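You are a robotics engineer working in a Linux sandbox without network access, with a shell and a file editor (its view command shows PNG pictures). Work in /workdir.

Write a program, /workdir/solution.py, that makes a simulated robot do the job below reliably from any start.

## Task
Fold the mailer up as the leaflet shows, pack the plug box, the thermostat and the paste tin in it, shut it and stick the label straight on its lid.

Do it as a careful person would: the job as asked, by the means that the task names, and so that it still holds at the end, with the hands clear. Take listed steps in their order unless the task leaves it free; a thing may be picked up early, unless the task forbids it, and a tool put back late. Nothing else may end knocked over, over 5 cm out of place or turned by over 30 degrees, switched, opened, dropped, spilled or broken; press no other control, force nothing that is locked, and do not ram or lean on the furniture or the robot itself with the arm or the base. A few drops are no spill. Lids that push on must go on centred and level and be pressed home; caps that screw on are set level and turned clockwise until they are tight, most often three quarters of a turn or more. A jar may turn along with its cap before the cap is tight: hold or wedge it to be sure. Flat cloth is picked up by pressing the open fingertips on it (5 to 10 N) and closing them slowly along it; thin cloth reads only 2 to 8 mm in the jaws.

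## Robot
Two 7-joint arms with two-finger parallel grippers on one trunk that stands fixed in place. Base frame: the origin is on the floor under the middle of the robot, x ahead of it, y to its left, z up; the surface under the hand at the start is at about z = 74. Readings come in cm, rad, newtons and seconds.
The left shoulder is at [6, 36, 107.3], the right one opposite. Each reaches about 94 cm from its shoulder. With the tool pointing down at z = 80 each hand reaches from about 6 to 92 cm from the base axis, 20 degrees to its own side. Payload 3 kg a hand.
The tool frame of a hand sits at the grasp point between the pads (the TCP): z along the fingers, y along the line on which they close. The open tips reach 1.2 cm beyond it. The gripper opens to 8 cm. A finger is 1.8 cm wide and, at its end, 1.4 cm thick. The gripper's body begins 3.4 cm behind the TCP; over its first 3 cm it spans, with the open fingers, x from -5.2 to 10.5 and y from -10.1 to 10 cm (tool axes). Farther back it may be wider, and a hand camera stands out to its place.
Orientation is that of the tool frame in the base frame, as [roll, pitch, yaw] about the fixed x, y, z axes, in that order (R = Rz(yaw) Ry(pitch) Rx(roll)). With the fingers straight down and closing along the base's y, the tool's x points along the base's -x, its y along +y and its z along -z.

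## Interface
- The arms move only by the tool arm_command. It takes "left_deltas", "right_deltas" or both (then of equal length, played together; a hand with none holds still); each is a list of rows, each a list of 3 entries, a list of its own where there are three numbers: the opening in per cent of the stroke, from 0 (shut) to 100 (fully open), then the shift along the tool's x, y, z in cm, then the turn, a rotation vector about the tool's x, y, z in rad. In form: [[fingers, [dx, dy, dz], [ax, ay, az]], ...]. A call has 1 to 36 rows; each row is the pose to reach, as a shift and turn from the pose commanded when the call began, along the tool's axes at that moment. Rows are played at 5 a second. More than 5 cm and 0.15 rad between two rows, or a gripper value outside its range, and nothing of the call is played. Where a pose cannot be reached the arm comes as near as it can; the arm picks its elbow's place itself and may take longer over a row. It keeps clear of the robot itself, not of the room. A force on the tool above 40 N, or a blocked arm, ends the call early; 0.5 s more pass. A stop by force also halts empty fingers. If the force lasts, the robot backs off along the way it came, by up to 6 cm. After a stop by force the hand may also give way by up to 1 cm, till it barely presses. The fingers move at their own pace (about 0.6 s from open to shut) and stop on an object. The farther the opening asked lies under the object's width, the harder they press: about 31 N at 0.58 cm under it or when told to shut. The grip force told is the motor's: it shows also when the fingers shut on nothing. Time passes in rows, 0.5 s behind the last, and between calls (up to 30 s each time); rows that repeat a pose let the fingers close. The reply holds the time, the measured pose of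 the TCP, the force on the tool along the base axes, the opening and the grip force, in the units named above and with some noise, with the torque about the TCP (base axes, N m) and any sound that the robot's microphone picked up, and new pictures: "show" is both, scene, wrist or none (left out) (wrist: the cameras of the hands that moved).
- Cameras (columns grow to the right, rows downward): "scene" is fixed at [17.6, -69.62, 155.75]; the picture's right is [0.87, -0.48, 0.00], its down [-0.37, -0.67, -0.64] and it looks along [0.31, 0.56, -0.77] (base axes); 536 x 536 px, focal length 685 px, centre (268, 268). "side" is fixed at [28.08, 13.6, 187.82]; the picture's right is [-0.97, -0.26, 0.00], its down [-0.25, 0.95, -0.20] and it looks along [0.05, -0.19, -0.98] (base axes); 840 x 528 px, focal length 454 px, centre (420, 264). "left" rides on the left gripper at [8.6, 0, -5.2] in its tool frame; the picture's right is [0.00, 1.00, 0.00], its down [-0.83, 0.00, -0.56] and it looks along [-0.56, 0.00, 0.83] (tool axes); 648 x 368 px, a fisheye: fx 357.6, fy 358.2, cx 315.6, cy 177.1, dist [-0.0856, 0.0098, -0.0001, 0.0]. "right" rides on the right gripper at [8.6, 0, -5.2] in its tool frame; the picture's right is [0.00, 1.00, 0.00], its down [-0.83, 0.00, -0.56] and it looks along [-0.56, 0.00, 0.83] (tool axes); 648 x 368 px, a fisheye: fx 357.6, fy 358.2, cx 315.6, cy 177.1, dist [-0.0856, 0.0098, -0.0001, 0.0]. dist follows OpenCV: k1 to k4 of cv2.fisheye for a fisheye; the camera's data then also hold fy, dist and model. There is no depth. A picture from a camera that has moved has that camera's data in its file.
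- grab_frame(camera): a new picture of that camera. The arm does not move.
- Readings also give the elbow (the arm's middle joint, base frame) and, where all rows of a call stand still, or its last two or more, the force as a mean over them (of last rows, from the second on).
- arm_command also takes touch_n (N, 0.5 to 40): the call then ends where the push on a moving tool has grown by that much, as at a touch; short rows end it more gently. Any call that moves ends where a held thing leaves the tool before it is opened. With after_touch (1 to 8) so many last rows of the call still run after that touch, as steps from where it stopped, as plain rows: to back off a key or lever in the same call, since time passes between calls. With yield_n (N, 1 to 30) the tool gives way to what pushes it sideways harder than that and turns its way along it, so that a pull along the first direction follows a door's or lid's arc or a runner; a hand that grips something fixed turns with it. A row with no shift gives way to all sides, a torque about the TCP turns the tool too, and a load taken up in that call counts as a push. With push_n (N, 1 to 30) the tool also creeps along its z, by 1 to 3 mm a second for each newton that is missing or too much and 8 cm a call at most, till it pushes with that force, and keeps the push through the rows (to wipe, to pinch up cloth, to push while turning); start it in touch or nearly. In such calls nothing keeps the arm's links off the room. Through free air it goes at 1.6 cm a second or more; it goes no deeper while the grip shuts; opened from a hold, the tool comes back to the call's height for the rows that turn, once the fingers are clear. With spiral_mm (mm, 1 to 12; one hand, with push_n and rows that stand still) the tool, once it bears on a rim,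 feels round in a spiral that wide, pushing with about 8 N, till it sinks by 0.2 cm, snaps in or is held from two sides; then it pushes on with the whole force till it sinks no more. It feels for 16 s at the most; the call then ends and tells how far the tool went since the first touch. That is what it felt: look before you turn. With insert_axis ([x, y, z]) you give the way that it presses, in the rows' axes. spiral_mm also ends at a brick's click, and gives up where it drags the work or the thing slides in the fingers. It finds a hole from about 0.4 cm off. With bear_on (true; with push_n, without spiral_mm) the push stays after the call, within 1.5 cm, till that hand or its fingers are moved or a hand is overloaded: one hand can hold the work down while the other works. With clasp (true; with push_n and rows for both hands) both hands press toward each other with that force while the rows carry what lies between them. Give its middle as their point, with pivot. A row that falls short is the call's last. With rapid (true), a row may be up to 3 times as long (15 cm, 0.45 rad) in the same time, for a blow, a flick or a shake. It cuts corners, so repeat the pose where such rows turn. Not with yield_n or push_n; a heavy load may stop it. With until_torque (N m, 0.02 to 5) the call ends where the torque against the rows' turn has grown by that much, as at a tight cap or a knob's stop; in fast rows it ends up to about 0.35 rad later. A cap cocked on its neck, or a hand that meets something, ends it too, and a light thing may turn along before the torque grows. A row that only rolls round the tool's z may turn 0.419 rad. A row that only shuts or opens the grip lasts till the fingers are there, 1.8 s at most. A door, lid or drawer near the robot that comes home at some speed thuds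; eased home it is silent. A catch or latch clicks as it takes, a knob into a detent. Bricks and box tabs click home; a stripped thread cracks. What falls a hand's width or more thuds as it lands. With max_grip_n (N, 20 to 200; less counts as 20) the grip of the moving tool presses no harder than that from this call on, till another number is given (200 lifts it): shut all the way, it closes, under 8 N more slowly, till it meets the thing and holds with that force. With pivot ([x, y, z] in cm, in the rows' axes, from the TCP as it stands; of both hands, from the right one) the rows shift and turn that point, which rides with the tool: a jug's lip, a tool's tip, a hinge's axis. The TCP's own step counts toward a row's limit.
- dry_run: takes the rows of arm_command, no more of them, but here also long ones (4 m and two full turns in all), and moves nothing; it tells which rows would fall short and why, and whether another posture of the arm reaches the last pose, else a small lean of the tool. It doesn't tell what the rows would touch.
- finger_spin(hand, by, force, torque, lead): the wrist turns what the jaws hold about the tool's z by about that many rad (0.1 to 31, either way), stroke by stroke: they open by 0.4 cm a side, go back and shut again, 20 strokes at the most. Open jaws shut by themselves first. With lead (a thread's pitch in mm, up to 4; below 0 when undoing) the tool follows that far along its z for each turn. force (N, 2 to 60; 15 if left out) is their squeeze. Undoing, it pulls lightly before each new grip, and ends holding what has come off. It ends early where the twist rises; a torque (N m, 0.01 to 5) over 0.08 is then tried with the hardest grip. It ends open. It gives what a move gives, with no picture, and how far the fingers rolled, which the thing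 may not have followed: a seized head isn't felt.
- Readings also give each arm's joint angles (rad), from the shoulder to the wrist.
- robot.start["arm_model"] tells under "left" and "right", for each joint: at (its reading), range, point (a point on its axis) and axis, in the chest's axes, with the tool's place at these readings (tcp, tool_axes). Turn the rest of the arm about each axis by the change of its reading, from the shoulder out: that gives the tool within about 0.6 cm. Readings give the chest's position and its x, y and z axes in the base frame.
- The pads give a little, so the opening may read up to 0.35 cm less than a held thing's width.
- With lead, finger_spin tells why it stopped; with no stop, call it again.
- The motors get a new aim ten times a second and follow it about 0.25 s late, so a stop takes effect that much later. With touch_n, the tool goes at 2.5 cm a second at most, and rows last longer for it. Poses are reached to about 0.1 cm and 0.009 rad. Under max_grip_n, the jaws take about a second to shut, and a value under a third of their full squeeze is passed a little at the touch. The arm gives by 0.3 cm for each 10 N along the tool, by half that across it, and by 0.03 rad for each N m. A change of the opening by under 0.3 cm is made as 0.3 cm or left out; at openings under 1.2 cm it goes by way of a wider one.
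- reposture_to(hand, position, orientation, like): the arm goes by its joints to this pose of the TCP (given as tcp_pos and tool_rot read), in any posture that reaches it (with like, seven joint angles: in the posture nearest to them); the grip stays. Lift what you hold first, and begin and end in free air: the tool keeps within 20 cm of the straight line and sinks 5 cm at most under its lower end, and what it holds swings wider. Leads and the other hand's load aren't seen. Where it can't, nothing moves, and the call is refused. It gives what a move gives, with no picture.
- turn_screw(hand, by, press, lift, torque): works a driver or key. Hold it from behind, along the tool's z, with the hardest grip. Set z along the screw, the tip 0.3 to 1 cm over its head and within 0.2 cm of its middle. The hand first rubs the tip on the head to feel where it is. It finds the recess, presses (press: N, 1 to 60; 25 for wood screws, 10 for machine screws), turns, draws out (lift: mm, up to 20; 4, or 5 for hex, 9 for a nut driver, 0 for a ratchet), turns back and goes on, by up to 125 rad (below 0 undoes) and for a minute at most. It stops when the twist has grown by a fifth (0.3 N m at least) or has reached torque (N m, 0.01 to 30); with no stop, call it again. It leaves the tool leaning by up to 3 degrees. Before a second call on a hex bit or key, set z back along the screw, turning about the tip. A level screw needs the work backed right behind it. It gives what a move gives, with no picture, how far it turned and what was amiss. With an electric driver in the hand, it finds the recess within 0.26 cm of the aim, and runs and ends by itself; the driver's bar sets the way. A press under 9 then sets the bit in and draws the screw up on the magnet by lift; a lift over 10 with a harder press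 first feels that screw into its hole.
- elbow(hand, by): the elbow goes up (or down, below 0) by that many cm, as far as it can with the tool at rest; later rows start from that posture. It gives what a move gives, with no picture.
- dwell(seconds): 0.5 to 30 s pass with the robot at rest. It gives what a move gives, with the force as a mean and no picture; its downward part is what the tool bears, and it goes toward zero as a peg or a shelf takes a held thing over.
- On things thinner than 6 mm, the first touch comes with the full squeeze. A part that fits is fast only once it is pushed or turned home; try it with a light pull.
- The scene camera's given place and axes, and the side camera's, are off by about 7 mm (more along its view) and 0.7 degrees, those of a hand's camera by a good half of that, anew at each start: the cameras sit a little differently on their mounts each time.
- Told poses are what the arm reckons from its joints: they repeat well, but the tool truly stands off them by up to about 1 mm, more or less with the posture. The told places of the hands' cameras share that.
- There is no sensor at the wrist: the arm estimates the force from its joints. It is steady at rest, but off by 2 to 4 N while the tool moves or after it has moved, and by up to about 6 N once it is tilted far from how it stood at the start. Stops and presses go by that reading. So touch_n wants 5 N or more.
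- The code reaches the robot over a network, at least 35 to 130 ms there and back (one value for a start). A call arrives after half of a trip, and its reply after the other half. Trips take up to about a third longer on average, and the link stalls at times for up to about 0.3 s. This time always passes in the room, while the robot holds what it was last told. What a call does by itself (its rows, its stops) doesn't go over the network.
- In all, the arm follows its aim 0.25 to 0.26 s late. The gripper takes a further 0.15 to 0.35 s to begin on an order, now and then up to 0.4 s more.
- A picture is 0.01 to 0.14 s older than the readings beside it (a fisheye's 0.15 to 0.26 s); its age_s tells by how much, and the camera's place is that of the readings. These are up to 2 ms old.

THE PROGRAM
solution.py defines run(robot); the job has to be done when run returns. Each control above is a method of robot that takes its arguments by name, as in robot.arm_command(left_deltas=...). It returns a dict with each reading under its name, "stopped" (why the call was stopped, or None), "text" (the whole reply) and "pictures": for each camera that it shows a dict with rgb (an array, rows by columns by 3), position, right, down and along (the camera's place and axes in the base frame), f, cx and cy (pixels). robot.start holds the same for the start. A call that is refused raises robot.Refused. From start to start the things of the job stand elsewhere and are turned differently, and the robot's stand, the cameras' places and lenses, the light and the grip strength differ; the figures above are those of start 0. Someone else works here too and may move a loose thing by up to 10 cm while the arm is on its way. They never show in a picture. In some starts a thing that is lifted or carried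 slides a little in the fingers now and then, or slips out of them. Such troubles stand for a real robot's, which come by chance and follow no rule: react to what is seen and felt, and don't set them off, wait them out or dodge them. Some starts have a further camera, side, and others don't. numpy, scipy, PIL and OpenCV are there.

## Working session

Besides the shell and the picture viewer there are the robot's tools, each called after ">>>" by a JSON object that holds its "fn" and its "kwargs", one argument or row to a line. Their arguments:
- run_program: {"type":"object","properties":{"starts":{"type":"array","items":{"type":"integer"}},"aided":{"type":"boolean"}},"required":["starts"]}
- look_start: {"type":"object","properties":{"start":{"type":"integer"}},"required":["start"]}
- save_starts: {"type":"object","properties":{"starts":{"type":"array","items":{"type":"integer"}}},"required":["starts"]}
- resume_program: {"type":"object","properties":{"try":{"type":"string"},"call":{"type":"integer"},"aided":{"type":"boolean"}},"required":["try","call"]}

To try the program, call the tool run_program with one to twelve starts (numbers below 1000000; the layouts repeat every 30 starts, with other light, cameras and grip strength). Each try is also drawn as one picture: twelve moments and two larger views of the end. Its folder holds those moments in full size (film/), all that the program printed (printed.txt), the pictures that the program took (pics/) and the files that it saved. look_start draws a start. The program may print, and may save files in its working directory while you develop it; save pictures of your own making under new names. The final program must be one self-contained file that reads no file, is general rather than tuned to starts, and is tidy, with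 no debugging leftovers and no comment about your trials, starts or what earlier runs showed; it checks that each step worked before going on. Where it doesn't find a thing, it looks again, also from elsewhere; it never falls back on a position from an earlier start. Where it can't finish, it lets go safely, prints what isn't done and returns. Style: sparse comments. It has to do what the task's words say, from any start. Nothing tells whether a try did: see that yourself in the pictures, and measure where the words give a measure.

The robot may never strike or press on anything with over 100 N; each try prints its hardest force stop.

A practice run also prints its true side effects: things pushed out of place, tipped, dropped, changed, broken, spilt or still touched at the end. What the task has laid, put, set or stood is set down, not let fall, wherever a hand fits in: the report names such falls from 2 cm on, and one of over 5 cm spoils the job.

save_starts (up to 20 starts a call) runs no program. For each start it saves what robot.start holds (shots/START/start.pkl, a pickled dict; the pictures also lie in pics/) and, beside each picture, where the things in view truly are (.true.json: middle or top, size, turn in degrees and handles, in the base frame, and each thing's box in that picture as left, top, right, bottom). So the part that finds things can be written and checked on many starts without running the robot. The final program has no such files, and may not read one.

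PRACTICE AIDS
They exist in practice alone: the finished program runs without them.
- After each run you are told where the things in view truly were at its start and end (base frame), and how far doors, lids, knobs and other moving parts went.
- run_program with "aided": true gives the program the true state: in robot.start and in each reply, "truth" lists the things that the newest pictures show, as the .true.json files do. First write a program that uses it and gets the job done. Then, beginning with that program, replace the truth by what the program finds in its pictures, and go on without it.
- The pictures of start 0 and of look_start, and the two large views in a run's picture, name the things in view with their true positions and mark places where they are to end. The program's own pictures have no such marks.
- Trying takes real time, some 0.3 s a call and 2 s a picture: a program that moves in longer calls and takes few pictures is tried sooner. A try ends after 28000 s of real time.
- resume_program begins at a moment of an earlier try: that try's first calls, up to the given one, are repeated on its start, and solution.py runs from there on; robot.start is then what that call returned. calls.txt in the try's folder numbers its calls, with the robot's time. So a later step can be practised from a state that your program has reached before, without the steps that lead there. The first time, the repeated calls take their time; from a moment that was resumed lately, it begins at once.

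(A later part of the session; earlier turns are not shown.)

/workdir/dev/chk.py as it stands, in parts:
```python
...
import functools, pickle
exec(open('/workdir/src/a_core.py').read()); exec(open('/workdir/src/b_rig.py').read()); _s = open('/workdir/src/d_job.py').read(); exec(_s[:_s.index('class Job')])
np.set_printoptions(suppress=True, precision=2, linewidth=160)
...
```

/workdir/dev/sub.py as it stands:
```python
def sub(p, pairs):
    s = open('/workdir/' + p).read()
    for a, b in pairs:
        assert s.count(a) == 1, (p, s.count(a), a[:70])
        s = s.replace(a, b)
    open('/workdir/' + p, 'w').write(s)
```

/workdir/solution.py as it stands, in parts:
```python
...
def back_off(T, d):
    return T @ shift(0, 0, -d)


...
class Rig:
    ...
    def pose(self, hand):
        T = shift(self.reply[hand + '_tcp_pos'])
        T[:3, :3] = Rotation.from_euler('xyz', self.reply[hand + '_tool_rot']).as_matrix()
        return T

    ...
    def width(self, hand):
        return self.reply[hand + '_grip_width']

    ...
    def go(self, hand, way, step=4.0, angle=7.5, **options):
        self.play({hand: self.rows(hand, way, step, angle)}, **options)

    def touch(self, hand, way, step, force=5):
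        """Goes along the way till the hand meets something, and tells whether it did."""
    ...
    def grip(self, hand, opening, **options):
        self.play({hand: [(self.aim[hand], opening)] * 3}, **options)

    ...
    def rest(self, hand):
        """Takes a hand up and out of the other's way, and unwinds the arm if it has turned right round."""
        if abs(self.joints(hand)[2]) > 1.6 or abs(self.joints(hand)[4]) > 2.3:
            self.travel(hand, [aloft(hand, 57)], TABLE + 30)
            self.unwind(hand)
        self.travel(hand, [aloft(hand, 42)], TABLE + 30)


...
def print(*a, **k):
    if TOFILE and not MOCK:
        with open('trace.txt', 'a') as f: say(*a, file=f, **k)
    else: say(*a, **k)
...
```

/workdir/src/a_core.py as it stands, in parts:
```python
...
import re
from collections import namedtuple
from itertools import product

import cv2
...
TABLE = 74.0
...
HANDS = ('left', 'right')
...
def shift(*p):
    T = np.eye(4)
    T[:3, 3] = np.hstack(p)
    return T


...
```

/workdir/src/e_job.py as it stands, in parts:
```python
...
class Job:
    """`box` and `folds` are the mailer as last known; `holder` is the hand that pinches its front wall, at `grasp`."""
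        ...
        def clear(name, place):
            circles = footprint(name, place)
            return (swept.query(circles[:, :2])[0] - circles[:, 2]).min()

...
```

```bash
cd /workdir; cat src/c_eye.py; cat dev/aid.py dev/q1.py mk all
```

```text
# ---------------------------------------------------------------- seeing

CAMERA = tool(vec(8.6, 0, -5.2), vec(-0.56, 0, 0.83), EY)
BALL = np.array([unit(p) for p in box_points([((-1, -1, -1), (1, 1, 1))], 1)])


def viewpoint(target, azimuth, tilt, distance):
    """The tool pose from which its camera looks down on the target, tilted that far toward the azimuth."""
    d = vec(cos(azimuth), sin(azimuth), 0)
    along = -d * sin(tilt) - EZ * cos(tilt)
    return tool(target - distance * along, along, np.cross(-d, along)) @ inv(CAMERA)


def nudge(x):
    T = shift(x[:3])
    T[:3, :3] = cv2.Rodrigues(np.radians(x[3:]))[0]
    return T


def ramp(values, low, high):
    return np.clip((values - low) / (high - low), 0, 1)


def slab(outline, low, high):
    return np.vstack([np.c_[outline[:, :2], np.full(len(outline), z)] for z in (low, high)])


SLABS = {name: slab(panel[3], 0, CARD) for name, panel in PANELS.items()}


def mailer_solids(box, folds):
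    return [apply(box @ F, SLABS[name]) for name, F in panel_frames(folds).items()]


class Camera:
    """What is learnt of a hand's camera: how it sits on its mount, and the colour it gives the table."""

    def __init__(self):
        self.mount, self.table = np.eye(4), None


class View:
    """A picture from a hand's camera. `blocks` are convex solids that may hide what lies behind them."""

    def __init__(self, picture, camera, blocks):
        self.lens, self.camera, self.blocks = picture, camera, blocks
        self.told = shift(picture['position'])
        self.told[:3, :3] = np.column_stack([picture[axis] for axis in ('right', 'down', 'along')])
        self.log = np.log(cv2.GaussianBlur(np.float32(picture['rgb']), (0, 0), 0.8) + 8)
        clear = np.float32((picture['rgb'].max(2) > 1) & ~self.covered(blocks))
        self.clear = cv2.erode(clear, np.ones((9, 9), np.uint8), borderValue=0)

    def covered(self, solids):
        """The pixels that these convex solids take up."""
        mask = np.zeros(self.log.shape[:2], np.uint8)
        for near in map(self.local, solids):
            if near[:, 2].max() > 1:
                corners = near[cv2.convexHull(self.flat(near), returnPoints=False)[:, 0]]
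                corners[:, 2] = np.maximum(corners[:, 2], 1)
                rim = np.linspace(corners, np.roll(corners, -1, 0), 8, axis=1).reshape(-1, 3)
                cv2.fillPoly(mask, [np.int32(np.round(self.pixels(rim)))], 1)
        return mask > 0

    def local(self, points):
        return apply(inv(self.told @ self.camera.mount), points)

    @staticmethod
    def flat(local):
        return np.float32(local[:, :2] / np.maximum(local[:, 2:], 1))

    def pixels(self, local):
        c, r = self.lens, np.hypot(local[..., 0], local[..., 1]) + 1e-9
        t = np.minimum(np.arctan2(r, local[..., 2]), 1.5)
        scale = t * np.polyval([*c['dist'][::-1], 1], t * t) / r
        return np.stack([c['cx'] + c['f'] * scale * local[..., 0], c['cy'] + c['fy'] * scale * local[..., 1]], -1) - 0.5

    def project(self, points):
        return self.pixels(self.local(points))

    @staticmethod
    def sample(image, pixels):
        return cv2.remap(image, np.float32(pixels), None, cv2.INTER_LINEAR)

    def plan(self, image, grid):
        """The image at these points of the room, and which of them it shows."""
        pixels = self.project(grid)
        return self.sample(image, pixels), self.sample(self.clear, pixels) > 0.99

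    def tint(self):
        """Log colours against those of the table."""
        return self.log - self.camera.table

    def card(self):
        red, green, blue = cv2.split(self.tint())
        return ramp(red - blue, 0.05, 0.4) * ramp(red - green, 0, 0.06)

    def hues(self):
        red, green, blue = cv2.split(self.tint())
        return {'red': ramp(red - green - np.maximum(green - blue, 0), 0.08, 0.25), 'steel': ramp(blue - red, 0, 0.1),
                'yellow': ramp(2 * green - red - blue, 0.12, 0.32), 'dark': ramp(-green, 0.2, 0.7), 'card': self.card()}

    def outline(self, solids, gap=0.5):
        """Points on the silhouette of convex solids, each as two of their corners and a share of the way between."""
        flat = self.flat(self.local(np.vstack(solids)))
        first = np.cumsum([0] + [len(s) for s in solids])
        hulls = [a + cv2.convexHull(flat[a:b], returnPoints=False)[:, 0] for a, b in zip(first, first[1:])]
        i, j = np.hstack(hulls), np.hstack([np.roll(h, -1) for h in hulls])
        count = np.int32(np.linalg.norm(flat[j] - flat[i], axis=1) * 30 / gap + 0.5)
        share = np.hstack([(np.arange(n) + 0.5) / n for n in count if n])
        i, j = np.repeat(i, count), np.repeat(j, count)
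        along = flat[j] - flat[i]
        outward = along[:, ::-1] * (1, -1) / np.linalg.norm(along, axis=1)[:, None]
        free = np.ones(len(i), bool)
        for reach in (0.003, 0.015):
            probe = flat[i] + share[:, None] * along + reach * outward
            for h in hulls:
                side, offset = np.roll(flat[h], -1, 0) - flat[h], probe[:, None] - flat[h]
                free &= (side[:, 0] * offset[..., 1] - side[:, 1] * offset[..., 0]).min(1) < 0
        return i[free], j[free], share[free, None]

    def edges(self, image, solids, reach):
        """Where the image steps down near the solids' silhouette: the points, their normals and the steps' places."""
        i, j, share = self.outline(solids)
        corners = np.vstack(solids)
        points = corners[i] + share * (corners[j] - corners[i])
        pixels = self.project(points)
        along = self.project(points + 0.01 * (corners[j] - corners[i])) - pixels
        along /= np.linalg.norm(along, axis=1)[:, None] + 1e-12
        normal = along[:, ::-1] * (1, -1)
        offsets = np.arange(-reach - 4, reach + 5)
        lines = pixels[:, None] + offsets[:, None] * normal[:, None]
        profile = np.mean([self.sample(image, lines + k * along[:, None]) for k in (-2, 0, 2)], 0)
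        seen = self.sample(self.clear, lines).min(1) > 0.99
        windows = np.lib.stride_tricks.sliding_window_view(profile, 9, axis=1)
        steps = windows @ vec(1, 1, 1, 1, 0, -1, -1, -1, -1) / 4
        best = (steps - 0.2 * np.abs(offsets[4:-4]) / reach).argmax(1)
        window = windows[np.arange(len(best)), best]
        high, low = window[:, :2].mean(1), window[:, -2:].mean(1)
        fine = ramp(window, low[:, None], np.maximum(high, low + 0.1)[:, None]).sum(1) - 4.5
        found = seen & (high - low > 0.4)
        place = (pixels * normal).sum(1) + offsets[4 + best] + fine
        return (i[found], j[found], share[found], normal[found], place[found]), seen.sum()


def fit(views, images, model, start, spread, reaches=(14, 8, 4, 3)):
    """Fits the numbers of a model, which gives convex solids, to its edges in the views.

    Returns them, their standard errors and the share of the silhouette that was found in its place."""
    x = start = np.array(start, float)
    for reach in reaches:
        solids = model(x)
        marks, seen = zip(*(view.edges(image, solids, reach) for view, image in zip(views, images)))

        def misses(x):
            corners = np.vstack(model(x))
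            return np.hstack([(view.project(corners[i] + share * (corners[j] - corners[i])) * normal).sum(1) - place
                              for view, (i, j, share, normal, place) in zip(views, marks)])

        for _ in range(3):
            miss = misses(x)
            J = np.column_stack([misses(x + 0.01 * step) - miss for step in np.eye(len(x))]) / 0.01
            for _ in range(4):
                weight = 0.2 / (1 + (miss / (0.3 * reach)) ** 2)
                H = J.T @ (J * weight[:, None]) + np.diag(np.power(spread, -2.0))
                step = -np.linalg.solve(H, J.T @ (weight * miss) + (x - start) / np.square(spread))
                x, miss = x + step, miss + J @ step
    return x, np.sqrt(np.diag(np.linalg.inv(H))), (np.abs(misses(x)) < 2).sum() / max(1, sum(seen))


def table_grid(low, high, z, pitch):
    xs, ys = np.meshgrid(np.arange(low[0], high[0], pitch), np.arange(low[1], high[1], pitch), indexing='ij')
    return np.stack([xs, ys, np.full_like(xs, TABLE + z)], -1)


def mosaic(views, images, grid):
    """The mean of what the views show at these points, and how many of them show each."""
    plans = [view.plan(image, grid) for view, image in zip(views, images)]
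    count = np.sum([seen for _, seen in plans], 0)
    total = np.sum([(plan.T * seen.T).T for plan, seen in plans], 0)
    return np.float32((total.T / np.maximum(count, 1).T).T), count


def stencil(polygons, yaw, radius, pitch):
    n = int(radius / pitch)
    out = np.zeros((2 * n + 1, 2 * n + 1), np.uint8)
    for polygon in polygons:
        points = apply(turn(EZ, yaw), polygon)[:, 1::-1] / pitch + n
        cv2.fillConvexPoly(out, np.int32(np.round(points * 16)), 1, shift=4)
    return np.float32(out)


def best_match(layers, stencils, yaws, grid):
    """The score and the pose at which the stencils, a function of the yaw, best match these layers of a plan."""
    best = -np.inf, None
    for yaw in yaws:
        score = sum(cv2.matchTemplate(layer, pattern, cv2.TM_CCORR) for layer, pattern in zip(layers, stencils(yaw)))
        k = np.unravel_index(score.argmax(), score.shape) + (np.array(grid.shape[:2]) - score.shape) // 2
        if score.max() > best[0]:
            best = score.max(), on_table(*grid[k[0], k[1], :2], yaw)
    return best


def learn_table_colour(view):
    """The table is the commonest colour where the things lie, once the brown card is left out."""
    plan, seen = view.plan(view.log, table_grid((47, -45), (75, 52), 0, 0.5))
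    colours = plan[seen]
    colours = colours[colours[:, 1] > np.median(colours[:, 1]) - 0.4]
    warmth = colours[:, 0] - colours[:, 2]
    view.camera.table = np.median(colours[np.abs(warmth - np.percentile(warmth, 25)) < 0.06], 0)


def spot_blank(views):
    """The flat blank's pose, roughly, wherever it lies."""
    grid = table_grid((-5, -65), (115, 85), CARD, 0.5)
    card, count = mosaic(views, [view.card() for view in views], grid)
    middle = vec(0, 8, 0)

    def stencils(yaw):
        inside = stencil([panel[3] - middle for panel in PANELS.values()], yaw, 30, 0.5)
        return [(2 * inside - cv2.dilate(inside, np.ones((11, 11)))) / inside.sum()]

    _, pose = best_match([np.float32((2 * card - 1) * (count > 0))], stencils, range(0, 360, 4), grid)
    return pose @ shift(-middle)


def disc(radius):
    return np.array([(radius * cos(a), radius * sin(a), 0) for a in range(0, 360, 10)])


def oblong(left, right, near, far):
    return np.array([(left, near, 0), (right, near, 0), (right, far, 0), (left, far, 0)])


# For each thing the height of its top and its patches there: a hue, an area and its surround, and their weights.
LOOKS = {
    'plug box': (1.8, [('red', oblong(-2.25, 0.25, -5.25, 5.25), oblong(-3, 1, -6, 6), 0.7, -0.7),
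                       ('steel', oblong(0.25, 2.25, -5.25, 5.25), oblong(-0.5, 3, -6, 6), 0.4, -0.4)]),
    'paste tin': (2.4, [('yellow', disc(2.45), disc(3.2), 1, -1)]),
    'thermostat': (2.45, [('yellow', disc(1.8), disc(2.7), 2, -4), ('steel', disc(2.6), disc(3.2), 0.4, -0.4)]),
    'label': (7.5, [('dark', oblong(-3.8, 3.8, -1.5, 5.9), oblong(-5, 5, -1.5, 7.1), -1, 1)]),
    'stuck label': (6.8, [('card', oblong(-3.8, 3.8, -5.7, 5.7), oblong(-5, 5, -5.7, 5.7), -1, 1)]),
}
ROUND = 'paste tin', 'thermostat'


def spot(name, view, low, high):
    """The score and the pose of the best match for a thing within this part of the table."""
    height, patches = LOOKS[name]
    hues = view.hues()
    yaws = [-90] if name in ROUND else range(0, 360, 5)

    def stencils(yaw):
        for _, area, surround, weight, counterweight in patches:
            inner = stencil([area], yaw, 9, pitch)
            outer = stencil([surround], yaw, 9, pitch) - inner
            yield inner * (weight / inner.sum()) + outer * (counterweight / outer.sum())

    for pitch in (0.25, 0.07):
        grid = table_grid(np.subtract(low, 9), np.add(high, 9), height, pitch)
        layers = [np.multiply(*view.plan(hues[hue], grid)) for hue, *_ in patches]
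        score, pose = best_match(layers, stencils, yaws, grid)
        low, high = pose[:2, 3] - 0.8, pose[:2, 3] + 0.8
        yaws = yaw_of(pose) + np.arange(-4, 4.1, 0.5) if len(yaws) > 1 else yaws
    if name == 'plug box' and yaw_of(pose) > 0:
        pose = pose @ turn(EZ, 180)
    return score, pose


def spot_fallen(view, low, high, known):
    """The pose of the largest patch that is neither table nor card nor one of the known solids, or None."""
    hues, grid = view.hues(), table_grid(low, high, 1.8, 0.2)
    strange = np.max([hues[hue] for hue in ('red', 'yellow', 'steel')], 0) * ~view.covered(known)
    patches = np.uint8(np.multiply(*view.plan(strange, grid)) > 0.4)
    for operation, size in ((cv2.MORPH_CLOSE, 5), (cv2.MORPH_OPEN, 7)):
        patches = cv2.morphologyEx(patches, operation, np.ones((size, size), np.uint8))
    outlines = [np.float32(grid[c[:, 0, 1], c[:, 0, 0], :2])
                for c in cv2.findContours(patches, cv2.RETR_EXTERNAL, cv2.CHAIN_APPROX_NONE)[0]]
    outlines = [outline for outline in outlines if 5 < cv2.contourArea(outline) < 75]
    if not outlines:
        return None
    middle, (a, b), yaw = cv2.minAreaRect(max(outlines, key=cv2.contourArea))
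    return on_table(*middle, wrap(yaw + 90 * (a > b) + 90, 180) - 90)


def calibrate(views, box):
    """Finds the flat blank's pose together with the way that the cameras sit on their mounts."""
    cameras = list(dict.fromkeys(view.camera for view in views))

    def model(x):
        for camera, numbers in zip(cameras, x[3:].reshape(-1, 6)):
            camera.mount = nudge(numbers)
        return mailer_solids(on_table(*x[:3]), {})

    start = np.r_[box[:2, 3], yaw_of(box), np.zeros(6 * len(cameras))]
    spread = np.r_[3, 3, 10, np.full(6 * len(cameras), 0.4)]
    x, _, share = fit(views, [view.card() for view in views], model, start, spread, (20, 12, 6, 3, 3))
    return on_table(*x[:3]), share


def track(view, box, folds):
    """The share of the mailer's outline that is seen near this pose and these folds, and its pose there."""
    names = list(folds)

    def model(x):
        return mailer_solids(on_table(*x[:3]), dict(zip(names, x[3:])))

    start = np.r_[box[:2, 3], yaw_of(box), list(folds.values())]
    x, _, share = fit([view], [view.card()], model, start, np.r_[1, 1, 3, np.full(len(names), 4)])
    return share, on_table(*x[:3])


def coverage(view):
    """A score for a pose and folds of the mailer: how well its silhouette covers the card in the picture."""
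    card = (2 * view.card() - 1) * view.clear
    return lambda box, folds: card[view.covered(mailer_solids(box, folds))].sum()


def spot_mailer(view, box, folds):
    """The mailer's pose, roughly, after it has been shifted from where it stood."""
    score = coverage(view)
    for step, reach, angles in ((4, 3, [0]), (2, 1, (-20, -10, 0, 10, 20)), (1, 1, (-4, 0, 4)), (0.6, 1, (-2, 0, 2))):
        moves = product(range(-reach, reach + 1), range(-reach, reach + 1), angles)
        box = max([box @ shift(step * x, step * y, 0) @ turn(EZ, a) for x, y, a in moves], key=lambda B: score(B, folds))
    return box


def fold_seen(view, box, folds, name):
    """The angle of one panel that best agrees with the picture; the expected one where the picture cannot tell."""
    score = coverage(view)
    return max(range(-30, 101, 2), key=lambda angle: score(box, {**folds, name: angle}) - 3 * abs(angle - folds[name]))


def table_edges(views):
    """The x of the table's near edge and the y of its left one, by its dark rim."""
    grid = table_grid((20, -45), (70, 85), 0, 0.2)
    light, count = mosaic(views, [view.tint()[..., 1] for view in views], grid)
    light = np.ma.array(light, mask=count == 0)
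    ahead = np.ma.median(light[:, :480], 1).filled(-9)
    rim = np.minimum(ahead[:-12], ahead[12:]) - np.where(ahead > -9, ahead, 9)[6:-6]
    near = 6 + rim[:160].argmax()
    across = np.ma.median(light[near + 15:near + 90], 0).filled(-9)
    left = 440 + np.argmax(across[440:] < across[430:-10] - 0.4)
    return grid[near, 0, 0] - 0.5, grid[0, left, 1] + 0.8


# ---------------------------------------------------------------- dev aids
np.set_printoptions(suppress=True, precision=2, linewidth=200)
NAMES = {'front': 'front wall', 'back': 'back wall', 'lid': 'lid', 'tuck': 'tuck flap'}
for _s in HANDS:
    NAMES.update({f'{_s} {a}': f'{_s} {b}' for a, b in (('front ear', 'front ear'), ('back ear', 'back ear'), ('wing', 'lid wing'), ('outer', 'outer wall'), ('top', 'wall top'), ('inner', 'inner wall'))})
SOUNDS = []; LAST = {}; QUIET = []; TOFILE = []; say = print
def print(*a, **k):
    if TOFILE and not MOCK:
        with open('trace.txt', 'a') as f: say(*a, file=f, **k)
    else: say(*a, **k)
_play = Rig.play
def where(): return '/'.join([f.name for f in __import__('traceback').extract_stack() if f.name not in ('play', '_heard', 'go', 'where', '<lambda>')][-3:])
def _heard(self, *a, **k):
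    if len(a) > 1: print('JOLT', self.reply['stopped'] and self.reply['stopped'][:60], where())
    try: return _play(self, *a, **k)
    except Stopped as e:
        if 'changed by' not in str(e): print('STOP', str(e)[:100], where())
        raise
    finally: SOUNDS.extend(' <%s>' % x[:70] for x in self.reply['text'].splitlines() if re.search('sound|click|hear|thud', x))
Rig.play = _heard
KNOWN = {}; MOCK = False; SIDECAM = []
def truth(rig, cams=('side',), need=()):
    T = {}
    for c in list(cams) + ['scene', 'left', 'right']:
        if c not in cams and 'mailer' in T and all('mailer ' + NAMES.get(n, '') in T or n in T for n in need): break
        if c == 'side' and c not in rig.robot.start['pictures'] and not SIDECAM: continue
        for t in rig.robot.grab_frame(camera=c)['truth']: T.setdefault(t['name'], t)
    return T
def true_box(T):
    m = T['mailer']; yaw = m['yaw']; v = 0
    for n in ('front', 'back', 'left outer', 'right outer'):
        t = T.get('mailer ' + NAMES[n])
        if t: v += complex(*t['axis'][:2]) / complex(*PANELS[n][2][:2])
    if v: yaw = np.degrees(np.angle(v))
    return on_table(*m['centre'][:2], yaw)
def true_folds(T):
    return {n: T['mailer ' + k]['now'] for n, k in NAMES.items() if 'mailer ' + k in T}
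def report(rig, tag, need=(), cams=('side',), terse=False):
    T = truth(rig, cams, need); B = true_box(T); f = true_folds(T); KNOWN.update(f)
    ab = lambda n: ''.join(w[0] for w in n.split()).upper() if ' ' in n else n
    s = '%s: box %s %.1f z%.2f t%s |' % (tag, B[:2, 3], yaw_of(B), T['mailer']['centre'][2] - 74.15, T['mailer']['tilt'])
    s += ' '.join('%s=%.0f' % (ab(n), a) for n, a in f.items() if abs(a - LAST.get(n, 0)) > 4 or n in need); LAST.update({n: a for n, a in f.items() if abs(a - LAST.get(n, 0)) > 4})
    s += ''.join(' z%s=%.1f' % (ab(n), T['mailer ' + NAMES[n]]['centre'][2] - 74.15) for n in need if 'mailer ' + NAMES[n] in T and tag == 'tilted')
    for h in HANDS:
        p = apply(inv(B), rig.pose(h)[:3, 3])
        if np.linalg.norm(p) < 33 and h not in QUIET and not terse: s += ' | %s %s F%s w%.2f' % (h[0], p, np.round(rig.force(h) @ B[:3, :3]).astype(int), rig.width(h))
    print(s + ''.join(SOUNDS), end='' if terse else '\n'); SOUNDS.clear(); return B
def eye(at, target, down):
    a = unit(np.array(target, float) - at); return tool(np.array(at, float), a, np.cross(down, a)) @ inv(CAMERA)
class Aided(Job):
    def __init__(self, robot):
        global JOB
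        JOB = self; Job.__init__(self, robot); self.rig.strained = {h for h in HANDS if np.linalg.norm(self.rig.force(h)) > 9}
        if not MOCK: __import__('pickle').dump({k: v for k, v in robot.start.items() if k != 'pictures'}, open('resume.pkl', 'wb'))
    def note(self, tag, need=('front',)): return report(self.rig, tag, need)
    def sync(self, tag='sync', need=()):
        self.box = report(self.rig, tag, need); self.folds.update(KNOWN)
        h = getattr(self, 'holder', None)
        if h and not MOCK: self.grasp = inv(self.box @ front_at(self.folds['front'])) @ self.rig.pose(h)
        return self.box
def insist(f):
    for k in range(5):
        try: return f()
        except Stopped as e: print('insist', str(e)[:60])
VERBOSE = []
def _note(self, tag, need=('front',)):
    return report(self.rig, tag, need)
Aided.note = _note
def _tell(self, tag, F=None):
    if MOCK: return
    if F is None: return print('>>', tag)
    for c in ('right', 'side', 'left', 'scene'):
        try: t = {t['name']: t for t in self.rig.robot.grab_frame(camera=c)['truth']}.get('label')
        except self.rig.robot.Refused: continue
        if t: return print(tag, apply(inv(F), t['centre']), 'yaw %.1f' % wrap(t['yaw'] - yaw_of(F)), 'tilt', t['tilt'], np.array(t['foot_top_z']) - F[2, 3], self.rig.width('right'))
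Aided.tell = _tell
LOG = []
def save(self, **more):
    if MOCK: return
    import pickle
    LOG.append(dict(box=self.box, folds=dict(self.folds), holder=self.holder, grasp=self.grasp, near=self.near, left=self.left, label=self.label, items=dict(self.items), clock=self.rig.reply['clock'],
                    cams={h: (c.mount, c.table) for h, c in self.cameras.items()}, aim=dict(self.rig.aim), opening=dict(self.rig.opening), strained=set(self.rig.strained), **more))
    pickle.dump(LOG, open('log.pkl', 'wb'))
def _locate(self, hand, *aim):
    before, folds = self.box, dict(self.folds)
    view = Job.locate(self, hand, *aim)
    if MOCK: return view
    share = track(view, self.box, self.folds)[0]
    T = truth(self.rig, (hand,)); tag = 'L%d' % len(LOG)
    if 'mailer' in T:
        B = report(self.rig, tag, (), (hand, 'scene'), terse=True); D = inv(B) @ self.box; M = inv(B) @ before
        print('   moved %.1f %.1f %.1f err %.2f %.2f %.1f share %.2f' % (*M[:2, 3], yaw_of(M), *D[:2, 3], yaw_of(D), share), where().split('/')[-2])
    else: B = None; print(tag, self.box[:2, 3], yaw_of(self.box), share)
    save(self, hand=hand, lens=view.lens, blocks=view.blocks, before=before, prior=folds, true=B, known=dict(KNOWN))
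    if B is not None and (np.linalg.norm(D[:2, 3]) > 0.6 or abs(yaw_of(D)) > 2.5): print('VISION OFF')
    return view
Aided.locate = _locate
_fs = fold_seen
def fold_seen(view, box, folds, name):
    if MOCK: return folds[name]
    a = _fs(view, box, folds, name); print('  seen', name, a, 'true %.0f' % KNOWN.get(name, -99)); return a
def _regain(self, hand, need=('front',)):
    B = self.sync('resume', need); self.rig.opening[hand] = 0; self.holder = hand; self.grasp = inv(B @ front_at(self.folds['front'])) @ self.rig.pose(hand)
Aided.regain = _regain

def run(robot):
    J = Aided(robot); TOFILE.append(1)
    try:
        J.survey(); J.fold_up(); J.fill(); J.shut(); J.stick()
    except Failed as e:
        if MOCK: raise
        say('FAILED', str(e)[:150], [f.name for f in __import__('traceback').extract_tb(e.__traceback__)][1:]); VERBOSE.append(1); J.note('end')
    if MOCK: robot.log = '=%.0f,%.0f t%.0f' % (*J.box[:2, 3], robot.t)
#!/bin/bash
# mk part [mock args]: builds solution.py from src + dev/aid.py + dev/part.py
cd /workdir; p=$1; shift; cat src/[a-y]_*.py dev/aid.py dev/$p.py > solution.py; [ $# -gt 0 ] && python dev/mock.py "$@" | grep -i mock; true
#!/bin/bash
# all PART [starts]: mock on many layouts
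cd /workdir; ./mk $1; shift; L=${@:-$(seq 0 29)}
echo $L | tr ' ' '\n' | xargs -P2 -I{} sh -c 'OMP_NUM_THREADS=1 python dev/mock.py {} > /tmp/m{}.txt 2>&1'; for n in $L; do grep -E '^mock|Error|File' /tmp/m$n.txt | cut -c6-${W:-400}; done
```

```bash
cd /workdir; cat dev/mock.py; cat dev/q2.py; cat rs; cat dev/res.py; cat dev/sub.py
```

```text
"""kinematic stand-in for the robot: python dev/mock.py START [yaw x y]"""
import sys, pickle, json, glob, copy, numpy as np
from scipy.spatial.transform import Rotation
S = {}; exec(open('/workdir/solution.py').read(), S)
import functools; _bp = S['box_points']; _C = {}
def _cached(b, g):
    k = (np.round(b, 1).tobytes(), g)
    if k not in _C: _C[k] = _bp(b, g)
    return _C[k]
S['box_points'] = _cached
S['MOCK'] = True; SEEN = set(); NOTES = {}; FACES = {n: S['outer_face'](n, .8) + (0, 0, .15) for n in S['PANELS']}
class Robot:
    class Refused(Exception): pass
    def __init__(s, n):
        s.start = pickle.load(open(f'/workdir/shots/{n}/start.pkl', 'rb')); s.T = {}
        for f in glob.glob(f'/workdir/shots/{n}/pics/*.true.json'):
            for t in json.load(open(f))['things']: s.T.setdefault(t['name'], t)
        s.T = {k: v for k, v in s.T.items() if 'now' not in v}
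        s.arms = {h: S['Arm'](s.start, h) for h in S['HANDS']}; s.r = dict(s.start); s.n = 0; s.t = 0; s.busy = None
        s.q = {h: np.array(s.start[h + '_joint angles']) for h in s.arms}; s.P = {}
        for h in s.arms:
            s.P[h] = S['shift'](s.start[h + '_tcp_pos']); s.P[h][:3, :3] = Rotation.from_euler('xyz', s.start[h + '_tool_rot']).as_matrix()
    def arm_command(s, **a):
        s.n += 1; rows = {h: a[h + '_deltas'] for h in s.arms if h + '_deltas' in a}; P0 = dict(s.P); worst = 99; notes = {}
        for i in range(len(next(iter(rows.values())))):
            s.t += .2
            for h, r in rows.items():
                g, d, w = r[i]; D = S['shift'](d); D[:3, :3] = Rotation.from_rotvec(w).as_matrix(); T = P0[h] @ D
                E = S['inv'](s.P[h]) @ T; assert np.linalg.norm(E[:3, 3]) <= 5 and np.linalg.norm(S['rotvec'](E)) <= .15 and 0 <= g <= 100 and len(r) <= 36
                q = s.arms[h].solve(T, s.q[h])
                if q is None:
                    notes[h[0] + ':UNREACH'] = 0
                else: s.q[h] = q
                s.P[h] = T; s.r[h + "_grip_width"] = max(.3, g * .08)
                if i % 2 or i == len(r) - 1: s.check(h, T, g, notes)
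            A, B = (s.arms[h].balls(s.q[h]) for h in s.arms)
            worst = min(worst, (np.linalg.norm(A[:, None, :3] - B[None, :, :3], axis=2) - A[:, None, 3] - B[None, :, 3]).min())
            hh = S['box_distance'](S['apply'](S['inv'](s.P['left']) @ s.P['right'], S['box_points'](S['hand_boxes'](100)[6:], 2)), S['hand_boxes'](100)[6:]).min()
            if hh < 0: notes['hands'] = min(hh, notes.get('hands', 9))
        if worst < 2.5: notes['arms'] = worst
        where = '/'.join([f.name for f in __import__('traceback').extract_stack() if f.filename == '<string>' and f.name not in ('play', '_heard', 'go', '<lambda>', 'push', 'insist', 'grip', 'travel', 'look', 'locate', '_locate')][-2:])
        if __import__('os').environ.get('TRACE') and __import__('re').search(__import__('os').environ['TRACE'], where): print('mock', where, list(rows), '%.1f' % worst, *['%s %.0f' % (s.q[h].round(1), s.arms[h].swivel(s.q[h])) for h in s.arms])
        for k, v in notes.items():
            if (where.split('/')[-1], k.split(':')[-1]) in (('fold_tuck', 'tuck'), ('fold_tuck', 'lid'), ('tuck_in', 'tuck'), ('tuck_in', 'lid'), ('touch', 'tuck'), ('relax', 'tuck')) or where.endswith('take_label') and v > -1.2 and 'feeder' in k: continue
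            if v < {'arms': float(__import__('os').environ.get('ARMS', 0.7)), 'tips': .2}.get(k.split(':')[-1], 9): d = NOTES.setdefault(where, {}); d[k] = min(v, d.get(k, 9))
        for h in s.arms:
            s.r[h + '_tcp_pos'] = s.P[h][:3, 3].tolist(); s.r[h + '_tool_rot'] = Rotation.from_matrix(s.P[h][:3, :3]).as_euler('xyz').tolist(); s.r[h + '_joint angles'] = s.q[h].tolist()
        fr = sys._getframe()
        while fr:
            if fr.f_code.co_name == 'pick' and g == 0: s.r['left_grip_width'] = S['ITEMS'][fr.f_locals['name']][1]
            if fr.f_code.co_name == 'take_label' and g == 0: s.r['right_grip_width'] = .04
            fr = fr.f_back
        s.r['left_mean force'] = s.r['right_mean force'] = 0
        s.r['stopped'] = None; s.r['text'] = 'heard: click'; return dict(s.r)
    def check(s, h, T, g, notes):
        boxes = np.vstack([S['hand_boxes'](g), [((-4.2, -4.2, -29), (4.2, 4.2, -10.4))]]); d = {}
        corners = S['apply'](T, S['box_points'](boxes, 2.5)); d['table'] = S['apply'](T, S['box_points'](boxes[6:], 99))[:, 2].min() - 74
        d['tips'] = corners[:, 2].min() - 74 + .45
        f = s.T['label']; d['feeder'] = S['gap_to_feeder'](S['shift'](f['centre']) @ S['turn'](S['EZ'], f['yaw']), corners) - .5
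        if 'hook' in ''.join(x.name for x in __import__('traceback').extract_stack()) or T[0, 3] < EDGES[0] + 3: d.pop('tips')
        for n in S['ITEMS']:
            c = np.array(s.T[n]['centre']); near = corners[corners[:, 2] < 74 + s.T[n]['size'][2]]
            if len(near) and n != s.busy: d[n] = np.linalg.norm(near[:, :2] - c[:2], axis=1).min() - (2.5 if n == 'plug box' else 2.6)
        J = S.get('JOB')
        if J:
            F = S['panel_frames'](J.folds)
            for n, P in FACES.items(): d[n] = S['box_distance'](S['apply'](S['inv'](T) @ J.box @ F[n], P), boxes[6:]).min()
            if __import__('os').environ.get('FINGERS'):
                for n, P in FACES.items(): d['f ' + n] = S['box_distance'](S['apply'](S['inv'](T) @ J.box @ F[n], P), boxes[:6]).min() + .3
        B = s.arms[h].balls(s.q[h])[2:-4]; d['Wtable'] = (B[:, 2] - B[:, 3]).min() - 74
        if J: P = J.obstacles(); d['Wobst'] = (np.linalg.norm(P[:, None] - B[:, :3], axis=2) - B[:, 3]).min()
        for k, v in d.items():
            if v < -.1: notes[h[0] + ':' + k] = min(v, notes.get(h[0] + ':' + k, 9))
    def reposture_to(s, hand, position, orientation, like):
        s.n += 1; s.t += 1.5; a = s.arms[hand]; s.P[hand] = S['shift'](position); s.P[hand][:3, :3] = Rotation.from_euler('xyz', orientation).as_matrix(); q = a.solve(s.P[hand], np.array(like, float)); s.r[hand + '_tcp_pos'] = position; s.r[hand + '_tool_rot'] = orientation; dev = np.linalg.norm((a.forward((q + s.q[hand]) / 2)[0] - s.P[hand])[:3, 3])
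        fs = [f.name for f in __import__('traceback').extract_stack()]
        if fs[-4:-2] == ['travel', 'unwind']: NOTES.setdefault(fs[-5], {})['UNWIND'] = 0
        if dev > 4 and 'unwind' not in fs: NOTES.setdefault('swing', {})['dev'] = max(dev, NOTES.get('swing', {}).get('dev', 0))
        s.q[hand] = q; s.r[hand + '_joint angles'] = q.tolist(); return dict(s.r)
    def dwell(s, seconds): s.t += seconds; return dict(s.r)
    def grab_frame(s, camera): return dict(s.r, truth=list(s.T.values()), pictures={camera: None})
r = Robot(int(sys.argv[1])); EDGES = json.load(open('/workdir/dev/edges.json'))[sys.argv[1]]
if __import__('os').environ.get('FROM'):
    r.start = pickle.load(open(__import__('os').environ['FROM'], 'rb')); r.r = dict(r.start)
    for h in r.arms:
        r.q[h] = np.array(r.start[h + '_joint angles']); r.P[h] = S['shift'](r.start[h + '_tcp_pos']); r.P[h][:3, :3] = Rotation.from_euler('xyz', r.start[h + '_tool_rot']).as_matrix()
if len(sys.argv) > 2: r.T['mailer'].update(yaw=float(sys.argv[2]), centre=[float(sys.argv[3]), float(sys.argv[4]), 74.1])
if __import__('os').environ.get('PARKED'):
    for n, x in (('plug box', 46), ('paste tin', 57), ('thermostat', 66)): r.T[n].update(centre=[x, 54, 75], yaw=0)
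S['KNOWN'].update(json.loads(__import__('os').environ.get('FOLDS', '{}')))
def report(rig, *a, **k):
    if getattr(r, 'synced', 0): S['KNOWN'].clear(); return S['JOB'].box
    r.synced = 1; return S['true_box'](r.T)
S['report'] = report
_t = S['Rig'].touch
TRUE = [S['true_box'](r.T)]; J = S['Job']; r.synced = 1
S.update(learn_table_colour=lambda v: 0, spot_blank=lambda v: TRUE[0], calibrate=lambda v, b: (b, 1), table_edges=lambda v: EDGES)
def _spot(name, view, low, high):
    if name == 'stuck label': return 1, S['JOB'].box @ S['shift'](2, 0, 0)
    t = r.T[name]; return 1, S['on_table'](*t['centre'][:2], {'plug box': S['wrap'](t['yaw'], 180) - 90, 'label': t['yaw']}.get(name, -90))
S.update(spot=_spot, track=lambda view, box, folds: (1, box))
J.holds = lambda *a: True
def _pack(self, name):
    r.busy = name
    return lambda: (r.T[name].update(centre=[0, 200, 0]), setattr(r, 'busy', None))
J.view = lambda self, hand: 1; J.locate_blank = lambda self, views: setattr(self, 'box', TRUE[0]) or True; J.find_blank = lambda self: (TRUE.__setitem__(0, S['blank_at'](*r.last)), setattr(self, 'box', TRUE[0]))
def wrapped(name, before):
    f = getattr(J, name)
    def g(self, *a, **k): after = before(self, *a); out = f(self, *a, **k); after and after(); return out
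    setattr(J, name, g)
def _drag(self, last): r.last = last; r.log += ' >%.0f,%.0f,%.0f' % tuple(last)
def _park(self, name, place):
    x, y = place[:2, 3]
    r.busy = name; r.log += ' %s(%.0f,%.0f)' % (name[:2], x, y)
    return lambda: (r.T[name].update(centre=[x, y, 75], yaw=0), setattr(r, 'busy', None))
_lf = S['label_ways']; S['label_ways'] = lambda a, b, *g: (SEEN.clear(), SEEN.add(g), _lf(a, b, *g))[2]
r.log = ''; wrapped('drag', _drag); wrapped('park', _park); wrapped('pack', _pack)
if __import__('os').environ.get('FROM') or len(sys.argv) > 2: r.synced = 0
try: S['run'](r)
except S['Failed'] as e: print('mock FAILED', e, [f.name for f in __import__('traceback').extract_tb(e.__traceback__)][2:])
print('mock', sys.argv[1], r.log, end=' '); print(r.n, 'c', *SEEN, *['| %s: %s' % (w, ' '.join('%s %.1f' % kv for kv in d.items())) for w, d in NOTES.items()])

_tr = Rig.travel
def _travel(self, hand, way, height, opening=None, spread=False):
    try: return _tr(self, hand, way, height, opening, spread)
    except Failed:
        arm = self.arms[hand]; rng = np.random.default_rng(0); out = {}
        say('mock now', self.joints(hand).round(1), arm.low.round(1), arm.high.round(1))
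        for _ in range(300):
            q = arm.solve(way[0], np.clip(vec(0, .3, 0, 2.2, 0, .8, 0) + rng.normal(size=7) * (.7, .4, .8, .4, 1.2, .7, 1.5), arm.low, arm.high))
            if q is not None:
                n = 0; p = q
                D = dense(way[0], way[1:], 8, 15)
                for T in D:
                    p = arm.solve(T, p)
                    if p is None: break
                    n += 1
                out[(round(arm.swivel(q) / 20), q[5] > 0, q[6] > 0)] = (q.round(1), round(arm.swivel(q)), n, len(D))
        for k in sorted(out): say('mock', *out[k])
        raise
Rig.travel = _travel

def run(robot):
    J = Aided(robot); TOFILE.append(1)
    try:
        J.survey(); J.fold_up(); J.fill(); J.shut(); J.stick()
    except Failed as e:
        if MOCK: raise
        say('FAILED', str(e)[:150], [f.name for f in __import__('traceback').extract_tb(e.__traceback__)][1:]); VERBOSE.append(1); J.note('end')
    if MOCK: robot.log = '=%.0f,%.0f t%.0f' % (*J.box[:2, 3], robot.t)
#!/bin/bash
# rs PART RUN:K ... : solution.py for resuming
cd /workdir; p=$1; shift; [ $# -gt 0 ] && python dev/res.py "$@"; cat src/[a-y]_*.py dev/aid.py dev/state.py dev/$p.py > solution.py; python -c "import solution"
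"""python dev/res.py RUN:K ... -> dev/state.py with those logged states (picked at run time by the clock), prints the calls"""
import sys, glob, pickle, numpy as np
np.set_printoptions(precision=5, suppress=True); out = []
for a in sys.argv[1:]:
    run, k = a.split(':'); d = glob.glob('/workdir/runs/%s' % run)[0]; L = pickle.load(open(d + '/log.pkl', 'rb'))[int(k)]
    s = {k: v for k, v in L.items() if k not in ('lens', 'blocks', 'before', 'prior', 'true')}
    calls = [l.split() for l in open(d + '/calls.txt') if l[0].isdigit()]
    n = min((abs(float(c[1]) - s['clock']), int(c[0])) for c in calls if c[3] != 'grab_frame')[1]
    print(run, 'call', n, 'clock', s['clock']); out.append(s)
open('/workdir/dev/state.py', 'w').write('\nfrom numpy import array, float32\nSTATES = %r\n' % out + '''
def restore(robot):
    J = Aided(robot); clock = robot.start['clock']
    s = min(STATES, key=lambda s: abs(s['clock'] - clock) + 3 * sum(np.abs(s['aim'][h] - J.rig.pose(h)).max() for h in HANDS) * (abs(s['clock'] - clock) < 9))
    for k in ('box', 'folds', 'holder', 'grasp', 'near', 'left', 'label', 'items'): setattr(J, k, s[k])
    for h, (m, t) in s['cams'].items(): J.cameras[h].mount, J.cameras[h].table = m, t
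    if abs(s['clock'] - clock) < 9: J.rig.opening, J.rig.strained = s['opening'], s['strained']
    J.rig.bearing = {h: 25 for h in J.rig.strained}; KNOWN.update(s['known']); LAST.update(s['known'])
    return J
def guarded(J, f):
    try: f()
    except Failed as e: print('FAILED', str(e)[:150], [f.name for f in __import__('traceback').extract_tb(e.__traceback__)][2:]); VERBOSE.append(1); J.note('end')
''')
def sub(p, pairs):
    s = open('/workdir/' + p).read()
    for a, b in pairs:
        assert s.count(a) == 1, (p, s.count(a), a[:70])
        s = s.replace(a, b)
    open('/workdir/' + p, 'w').write(s)
```

```bash
cd /workdir; cat > src/f_run.py <<'EOF'


def run(robot):
    job = Job(robot)
    steps = [('finding the things', job.survey), ('folding the mailer', job.fold_up), ('packing it', job.fill),
             ('shutting it', job.shut), ('labelling it', job.stick)]
    for k, (_, step) in enumerate(steps):
        try:
            step()
        except Exception as trouble:
            job.withdraw()
            print(f'Stopped ({trouble}). Not done: {", ".join(name for name, _ in steps[k:])}.')
            return
    print('The mailer is folded, packed, shut and labelled.')
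EOF
cat >> src/e_job.py <<'EOF'

    def withdraw(self):
        """Sets down an item that is still held, lets go of everything and takes the hands clear."""
        rig = self.rig
        for hand in HANDS:
            with suppress(Failed, rig.robot.Refused):
                T = rig.aim[hand] = rig.pose(hand)
                if not rig.opening[hand] and rig.width(hand) > 1.5:
                    rig.touch(hand, [shift(0, 0, TABLE + 2 - T[2, 3]) @ T], 0.5, 10)
                rig.grip(hand, min(100, 12.5 * (rig.width(hand) + 1.5)))
                rig.go(hand, [back_off(rig.aim[hand], 6)], step=1.5, slack=6)
        for hand in HANDS:
            with suppress(Failed, rig.robot.Refused):
                rig.rest(hand)
EOF
python - <<'EOF'
exec(open('dev/sub.py').read())
sub('src/a_core.py', [("from collections import namedtuple\n", "from collections import namedtuple\nfrom contextlib import suppress\n")])
EOF
cat > final <<'EOF'
#!/bin/bash
# the unaided, self-contained program
cd /workdir; cat src/[a-y]_*.py | grep -vE '^\s*self\.(note|tell)\(' > solution.py; python -c "import solution" && wc -l solution.py
EOF
chmod +x final; ./final; ./mk q1; for n in 12 17; do TRACE='take_label|lay_label|plan_label' python dev/mock.py $n 2>&1 | grep -i mock | cut -c1-250; done
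```

```text
1908 solution.py
mock take_label/plan_label ['right'] 40.0 [-0.4 -0.6  0.2  2.6  0.2  1.2 -0.3] -10 [-0.4  0.2  0.6  2.  -0.2  1.1 -0.2] 8
mock take_label/plan_label ['right'] 45.2 [-0.4 -0.6  0.2  2.6  0.2  1.2 -0.3] -10 [-0.5  0.1  0.6  2.2 -0.1  0.8 -0.3] 4
mock take_label/plan_label ['right'] 47.8 [-0.4 -0.6  0.2  2.6  0.2  1.2 -0.3] -10 [-2.1 -0.1  2.2  2.8 -0.4 -0.5 -0.9] -6
mock stick/take_label ['right'] 47.8 [-0.4 -0.6  0.2  2.6  0.2  1.2 -0.3] -10 [-2.1 -0.1  2.2  2.8 -0.4 -0.5 -0.9] -6
mock stick/take_label ['right'] 47.8 [-0.4 -0.6  0.2  2.6  0.2  1.2 -0.3] -10 [-2.1 -0.1  2.2  2.8 -0.4 -0.5 -0.9] -6
mock stick/take_label ['right'] 47.8 [-0.4 -0.6  0.2  2.6  0.2  1.2 -0.3] -10 [-2.1 -0.1  2.2  2.8 -0.4 -0.5 -0.9] -6
mock stick/take_label ['right'] 47.8 [-0.4 -0.6  0.2  2.6  0.2  1.2 -0.3] -10 [-2.1 -0.1  2.2  2.8 -0.4 -0.5 -0.9] -6
mock stick/take_label ['right'] 47.8 [-0.4 -0.6  0.2  2.6  0.2  1.2 -0.3] -10 [-2.7 -0.3  2.6  2.1 -2.2 -0.5  0.9] -9
mock stick/lay_label ['right'] 49.3 [-0.4 -0.6  0.2  2.6  0.2  1.2 -0.3] -10 [-2.7 -0.3  2.6  2.1 -2.2 -0.5  0.9] -9
mock stick/lay_label ['right'] 49.3 [-0.4 -0.6  0.2  2.6  0.2  1.2 -0.3] -10 [-2.7 -0.3  2.6  2.1 -2.2 -0.5  0.9] -9
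mock stick/lay_label ['right'] 21.4 [-0.4 -0.6  0.2  2.6  0.2  1.2 -0.3] -10 [-2.1 -0.8  2.8  1.5 -2.7 -0.4  2. ] -13
mock stick/lay_label ['left'] 8.7 [-0.2 -0.1  0.2  2.5  0.   0.7 -1.5] -1 [-2.1 -0.8  2.8  1.5 -2.7 -0.4  2. ] -13
mock stick/lay_label ['left'] 4.4 [-0.1  0.1  0.2  2.4 -0.   0.7 -2. ] 1 [-2.1 -0.8  2.8  1.5 -2.7 -0.4  2. ] -13
mock stick/lay_label ['left'] 11.0 [-1.3  1.   1.3  2.1 -0.4  1.1 -1.8] 53 [-2.1 -0.8  2.8  1.5 -2.7 -0.4  2. ] -13
mock stick/lay_label ['left'] 6.4 [-1.   1.1  1.2  2.1 -0.5  0.8 -1.6] 53 [-2.1 -0.8  2.8  1.5 -2.7 -0.4  2. ] -13
mock stick/lay_label ['left'] 6.4 [-0.9  1.1  1.1  2.1 -0.5  0.8 -1.6] 54 [-2.1 -0.8  2.8  1.5 -2.7 -0.4  2. ] -13
mock stick/lay_label ['right'] 6.5 [-0.9  1.1  1.1  2.1 -0.5  0.8 -1.6] 54 [-2.1 -0.8  2.8  1.5 -2.7 -0.4  2. ] -13
mock stick/lay_label ['right'] 6.5 [-0.9  1.1  1.1  2.1 -0.5  0.8 -1.6] 54 [-1.9 -0.7  2.7  1.6 -2.6 -0.5  2. ] -16
mock stick/lay_label ['left'] 8.1 [-1.3  1.   1.3  2.1 -0.4  1.1 -1.8] 53 [-1.9 -0.7  2.7  1.6 -2.6 -0.5  2. ] -16
mock lay_label/rest ['left'] 10.7 [-2.3  0.7  2.4  2.5 -0.5  1.2 -0.2] 33 [-1.9 -0.7  2.7  1.6 -2.6 -0.5  2. ] -16
mock lay_label/rest ['left'] 19.4 [-2.5  0.8  2.5  2.6 -0.5  1.3  0.2] 33 [-1.9 -0.7  2.7  1.6 -2.6 -0.5  2. ] -16
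mock lay_label/rest ['left'] 21.9 [-1.9  1.3  2.2  2.5 -0.9  1.7  0.7] 77 [-1.9 -0.7  2.7  1.6 -2.6 -0.5  2. ] -16
mock stick/lay_label ['right'] 21.9 [-1.9  1.3  2.2  2.5 -0.9  1.7  0.7] 77 [-1.9 -0.7  2.7  1.6 -2.6 -0.5  2. ] -16
mock 12 =52,18 t896 427 c (50, 20) | fold_up/roll_side: arms -4.9 | roll_side/latch_side: arms -5.6 | fold_up/unhand: arms -0.7 | take_label/plan_label: r:UNREACH 0.0 | stick/take_label: r:UNREACH 0.0 | stick/lay_label: r:UNREACH 0.0 | stick/label_on
mock take_label/plan_label ['right'] 40.3 [ 0.2 -0.6 -0.3  2.6 -0.2  1.2 -0. ] 13 [-0.6  0.2  0.9  2.2 -0.2  1.1 -0. ] 8
mock take_label/plan_label ['right'] 41.1 [ 0.2 -0.6 -0.3  2.6 -0.2  1.2 -0. ] 13 [-0.6 -0.1  1.   2.4  0.1  0.8 -0.5] -3
mock take_label/plan_label ['right'] 42.5 [ 0.2 -0.6 -0.3  2.6 -0.2  1.2 -0. ] 13 [ 2.1 -0.4 -1.9  2.6 -2.7  0.4  1.1] 23
mock stick/take_label ['right'] 55.7 [ 0.2 -0.6 -0.3  2.6 -0.2  1.2 -0. ] 13 [ 2.2 -0.6 -2.1  2.5 -2.8  0.5  1.1] 30
mock stick/take_label ['right'] 56.5 [ 0.2 -0.6 -0.3  2.6 -0.2  1.2 -0. ] 13 [ 2.2 -0.5 -2.   2.5 -2.7  0.4  1.1] 26
mock stick/take_label ['right'] 56.5 [ 0.2 -0.6 -0.3  2.6 -0.2  1.2 -0. ] 13 [ 2.2 -0.5 -2.   2.5 -2.7  0.4  1.1] 26
mock stick/take_label ['right'] 56.5 [ 0.2 -0.6 -0.3  2.6 -0.2  1.2 -0. ] 13 [ 2.2 -0.5 -2.   2.5 -2.7  0.4  1.1] 26
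mock stick/take_label ['right'] 54.6 [ 0.2 -0.6 -0.3  2.6 -0.2  1.2 -0. ] 13 [ 2.8 -0.2 -2.7  2.3 -2.2 -0.2  0.8] 4
mock stick/lay_label ['right'] 23.5 [ 0.2 -0.6 -0.3  2.6 -0.2  1.2 -0. ] 13 [ 2.8 -1.  -1.8  1.9 -1.5  0.8  0.1] 55
mock stick/lay_label ['right'] 23.5 [ 0.2 -0.6 -0.3  2.6 -0.2  1.2 -0. ] 13 [ 2.8 -1.  -1.8  1.9 -1.5  0.8  0.1] 55
mock stick/lay_label ['right'] 23.5 [ 0.2 -0.6 -0.3  2.6 -0.2  1.2 -0. ] 13 [ 2.8 -1.  -1.8  1.9 -1.5  0.8  0.1] 55
mock stick/lay_label ['left'] 16.3 [ 0.6 -0.2 -0.7  2.5 -0.1  0.7 -1.6] 6 [ 2.8 -1.  -1.8  1.9 -1.5  0.8  0.1] 55
mock stick/lay_label ['left'] 12.8 [ 0.4  0.4 -0.7  2.1  0.7  1.3 -2.7] -12 [ 2.8 -1.  -1.8  1.9 -1.5  0.8  0.1] 55
mock stick/lay_label ['left'] 9.7 [ 0.5  0.5 -0.5  2.2  0.9  1.1 -2.7] -12 [ 2.8 -1.  -1.8  1.9 -1.5  0.8  0.1] 55
mock stick/lay_label ['left'] 9.5 [ 0.5  0.5 -0.5  2.2  0.9  1.1 -2.7] -13 [ 2.8 -1.  -1.8  1.9 -1.5  0.8  0.1] 55
mock stick/lay_label ['right'] 9.5 [ 0.5  0.5 -0.5  2.2  0.9  1.1 -2.7] -13 [ 2.8 -1.  -1.8  1.9 -1.5  0.8  0.1] 55
mock stick/lay_label ['right'] 9.5 [ 0.5  0.5 -0.5  2.2  0.9  1.1 -2.7] -13 [ 2.8 -1.  -1.8  1.9 -1.5  0.8  0.1] 55
mock stick/lay_label ['left'] 9.7 [ 0.4  0.4 -0.7  2.1  0.7  1.3 -2.7] -12 [ 2.8 -1.  -1.8  1.9 -1.5  0.8  0.1] 55
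mock lay_label/rest ['left'] 17.8 [ 0.2 -0.5 -0.3  2.5 -0.2  1.1 -0.5] 11 [ 2.8 -1.  -1.8  1.9 -1.5  0.8  0.1] 55
mock lay_label/rest ['left'] 22.2 [ 0.1 -0.6 -0.2  2.6 -0.1  1.2 -0. ] 10 [ 2.8 -1.  -1.8  1.9 -1.5  0.8  0.1] 55
mock stick/lay_label ['right'] 23.2 [ 0.1 -0.6 -0.2  2.6 -0.1  1.2 -0. ] 10 [ 2.8 -1.  -1.8  1.9 -1.5  0.8  0.1] 55
mock 17 =50,27 t979 470 c (50, 20) | stick/take_label: r:UNREACH 0.0 | stick/lay_label: r:UNREACH 0.0 | stick/label_on_lid: r:UNREACH 0.0 hands -2.3 | look: UNWIND 0.0 | stick/press_label: hands -2.3
```

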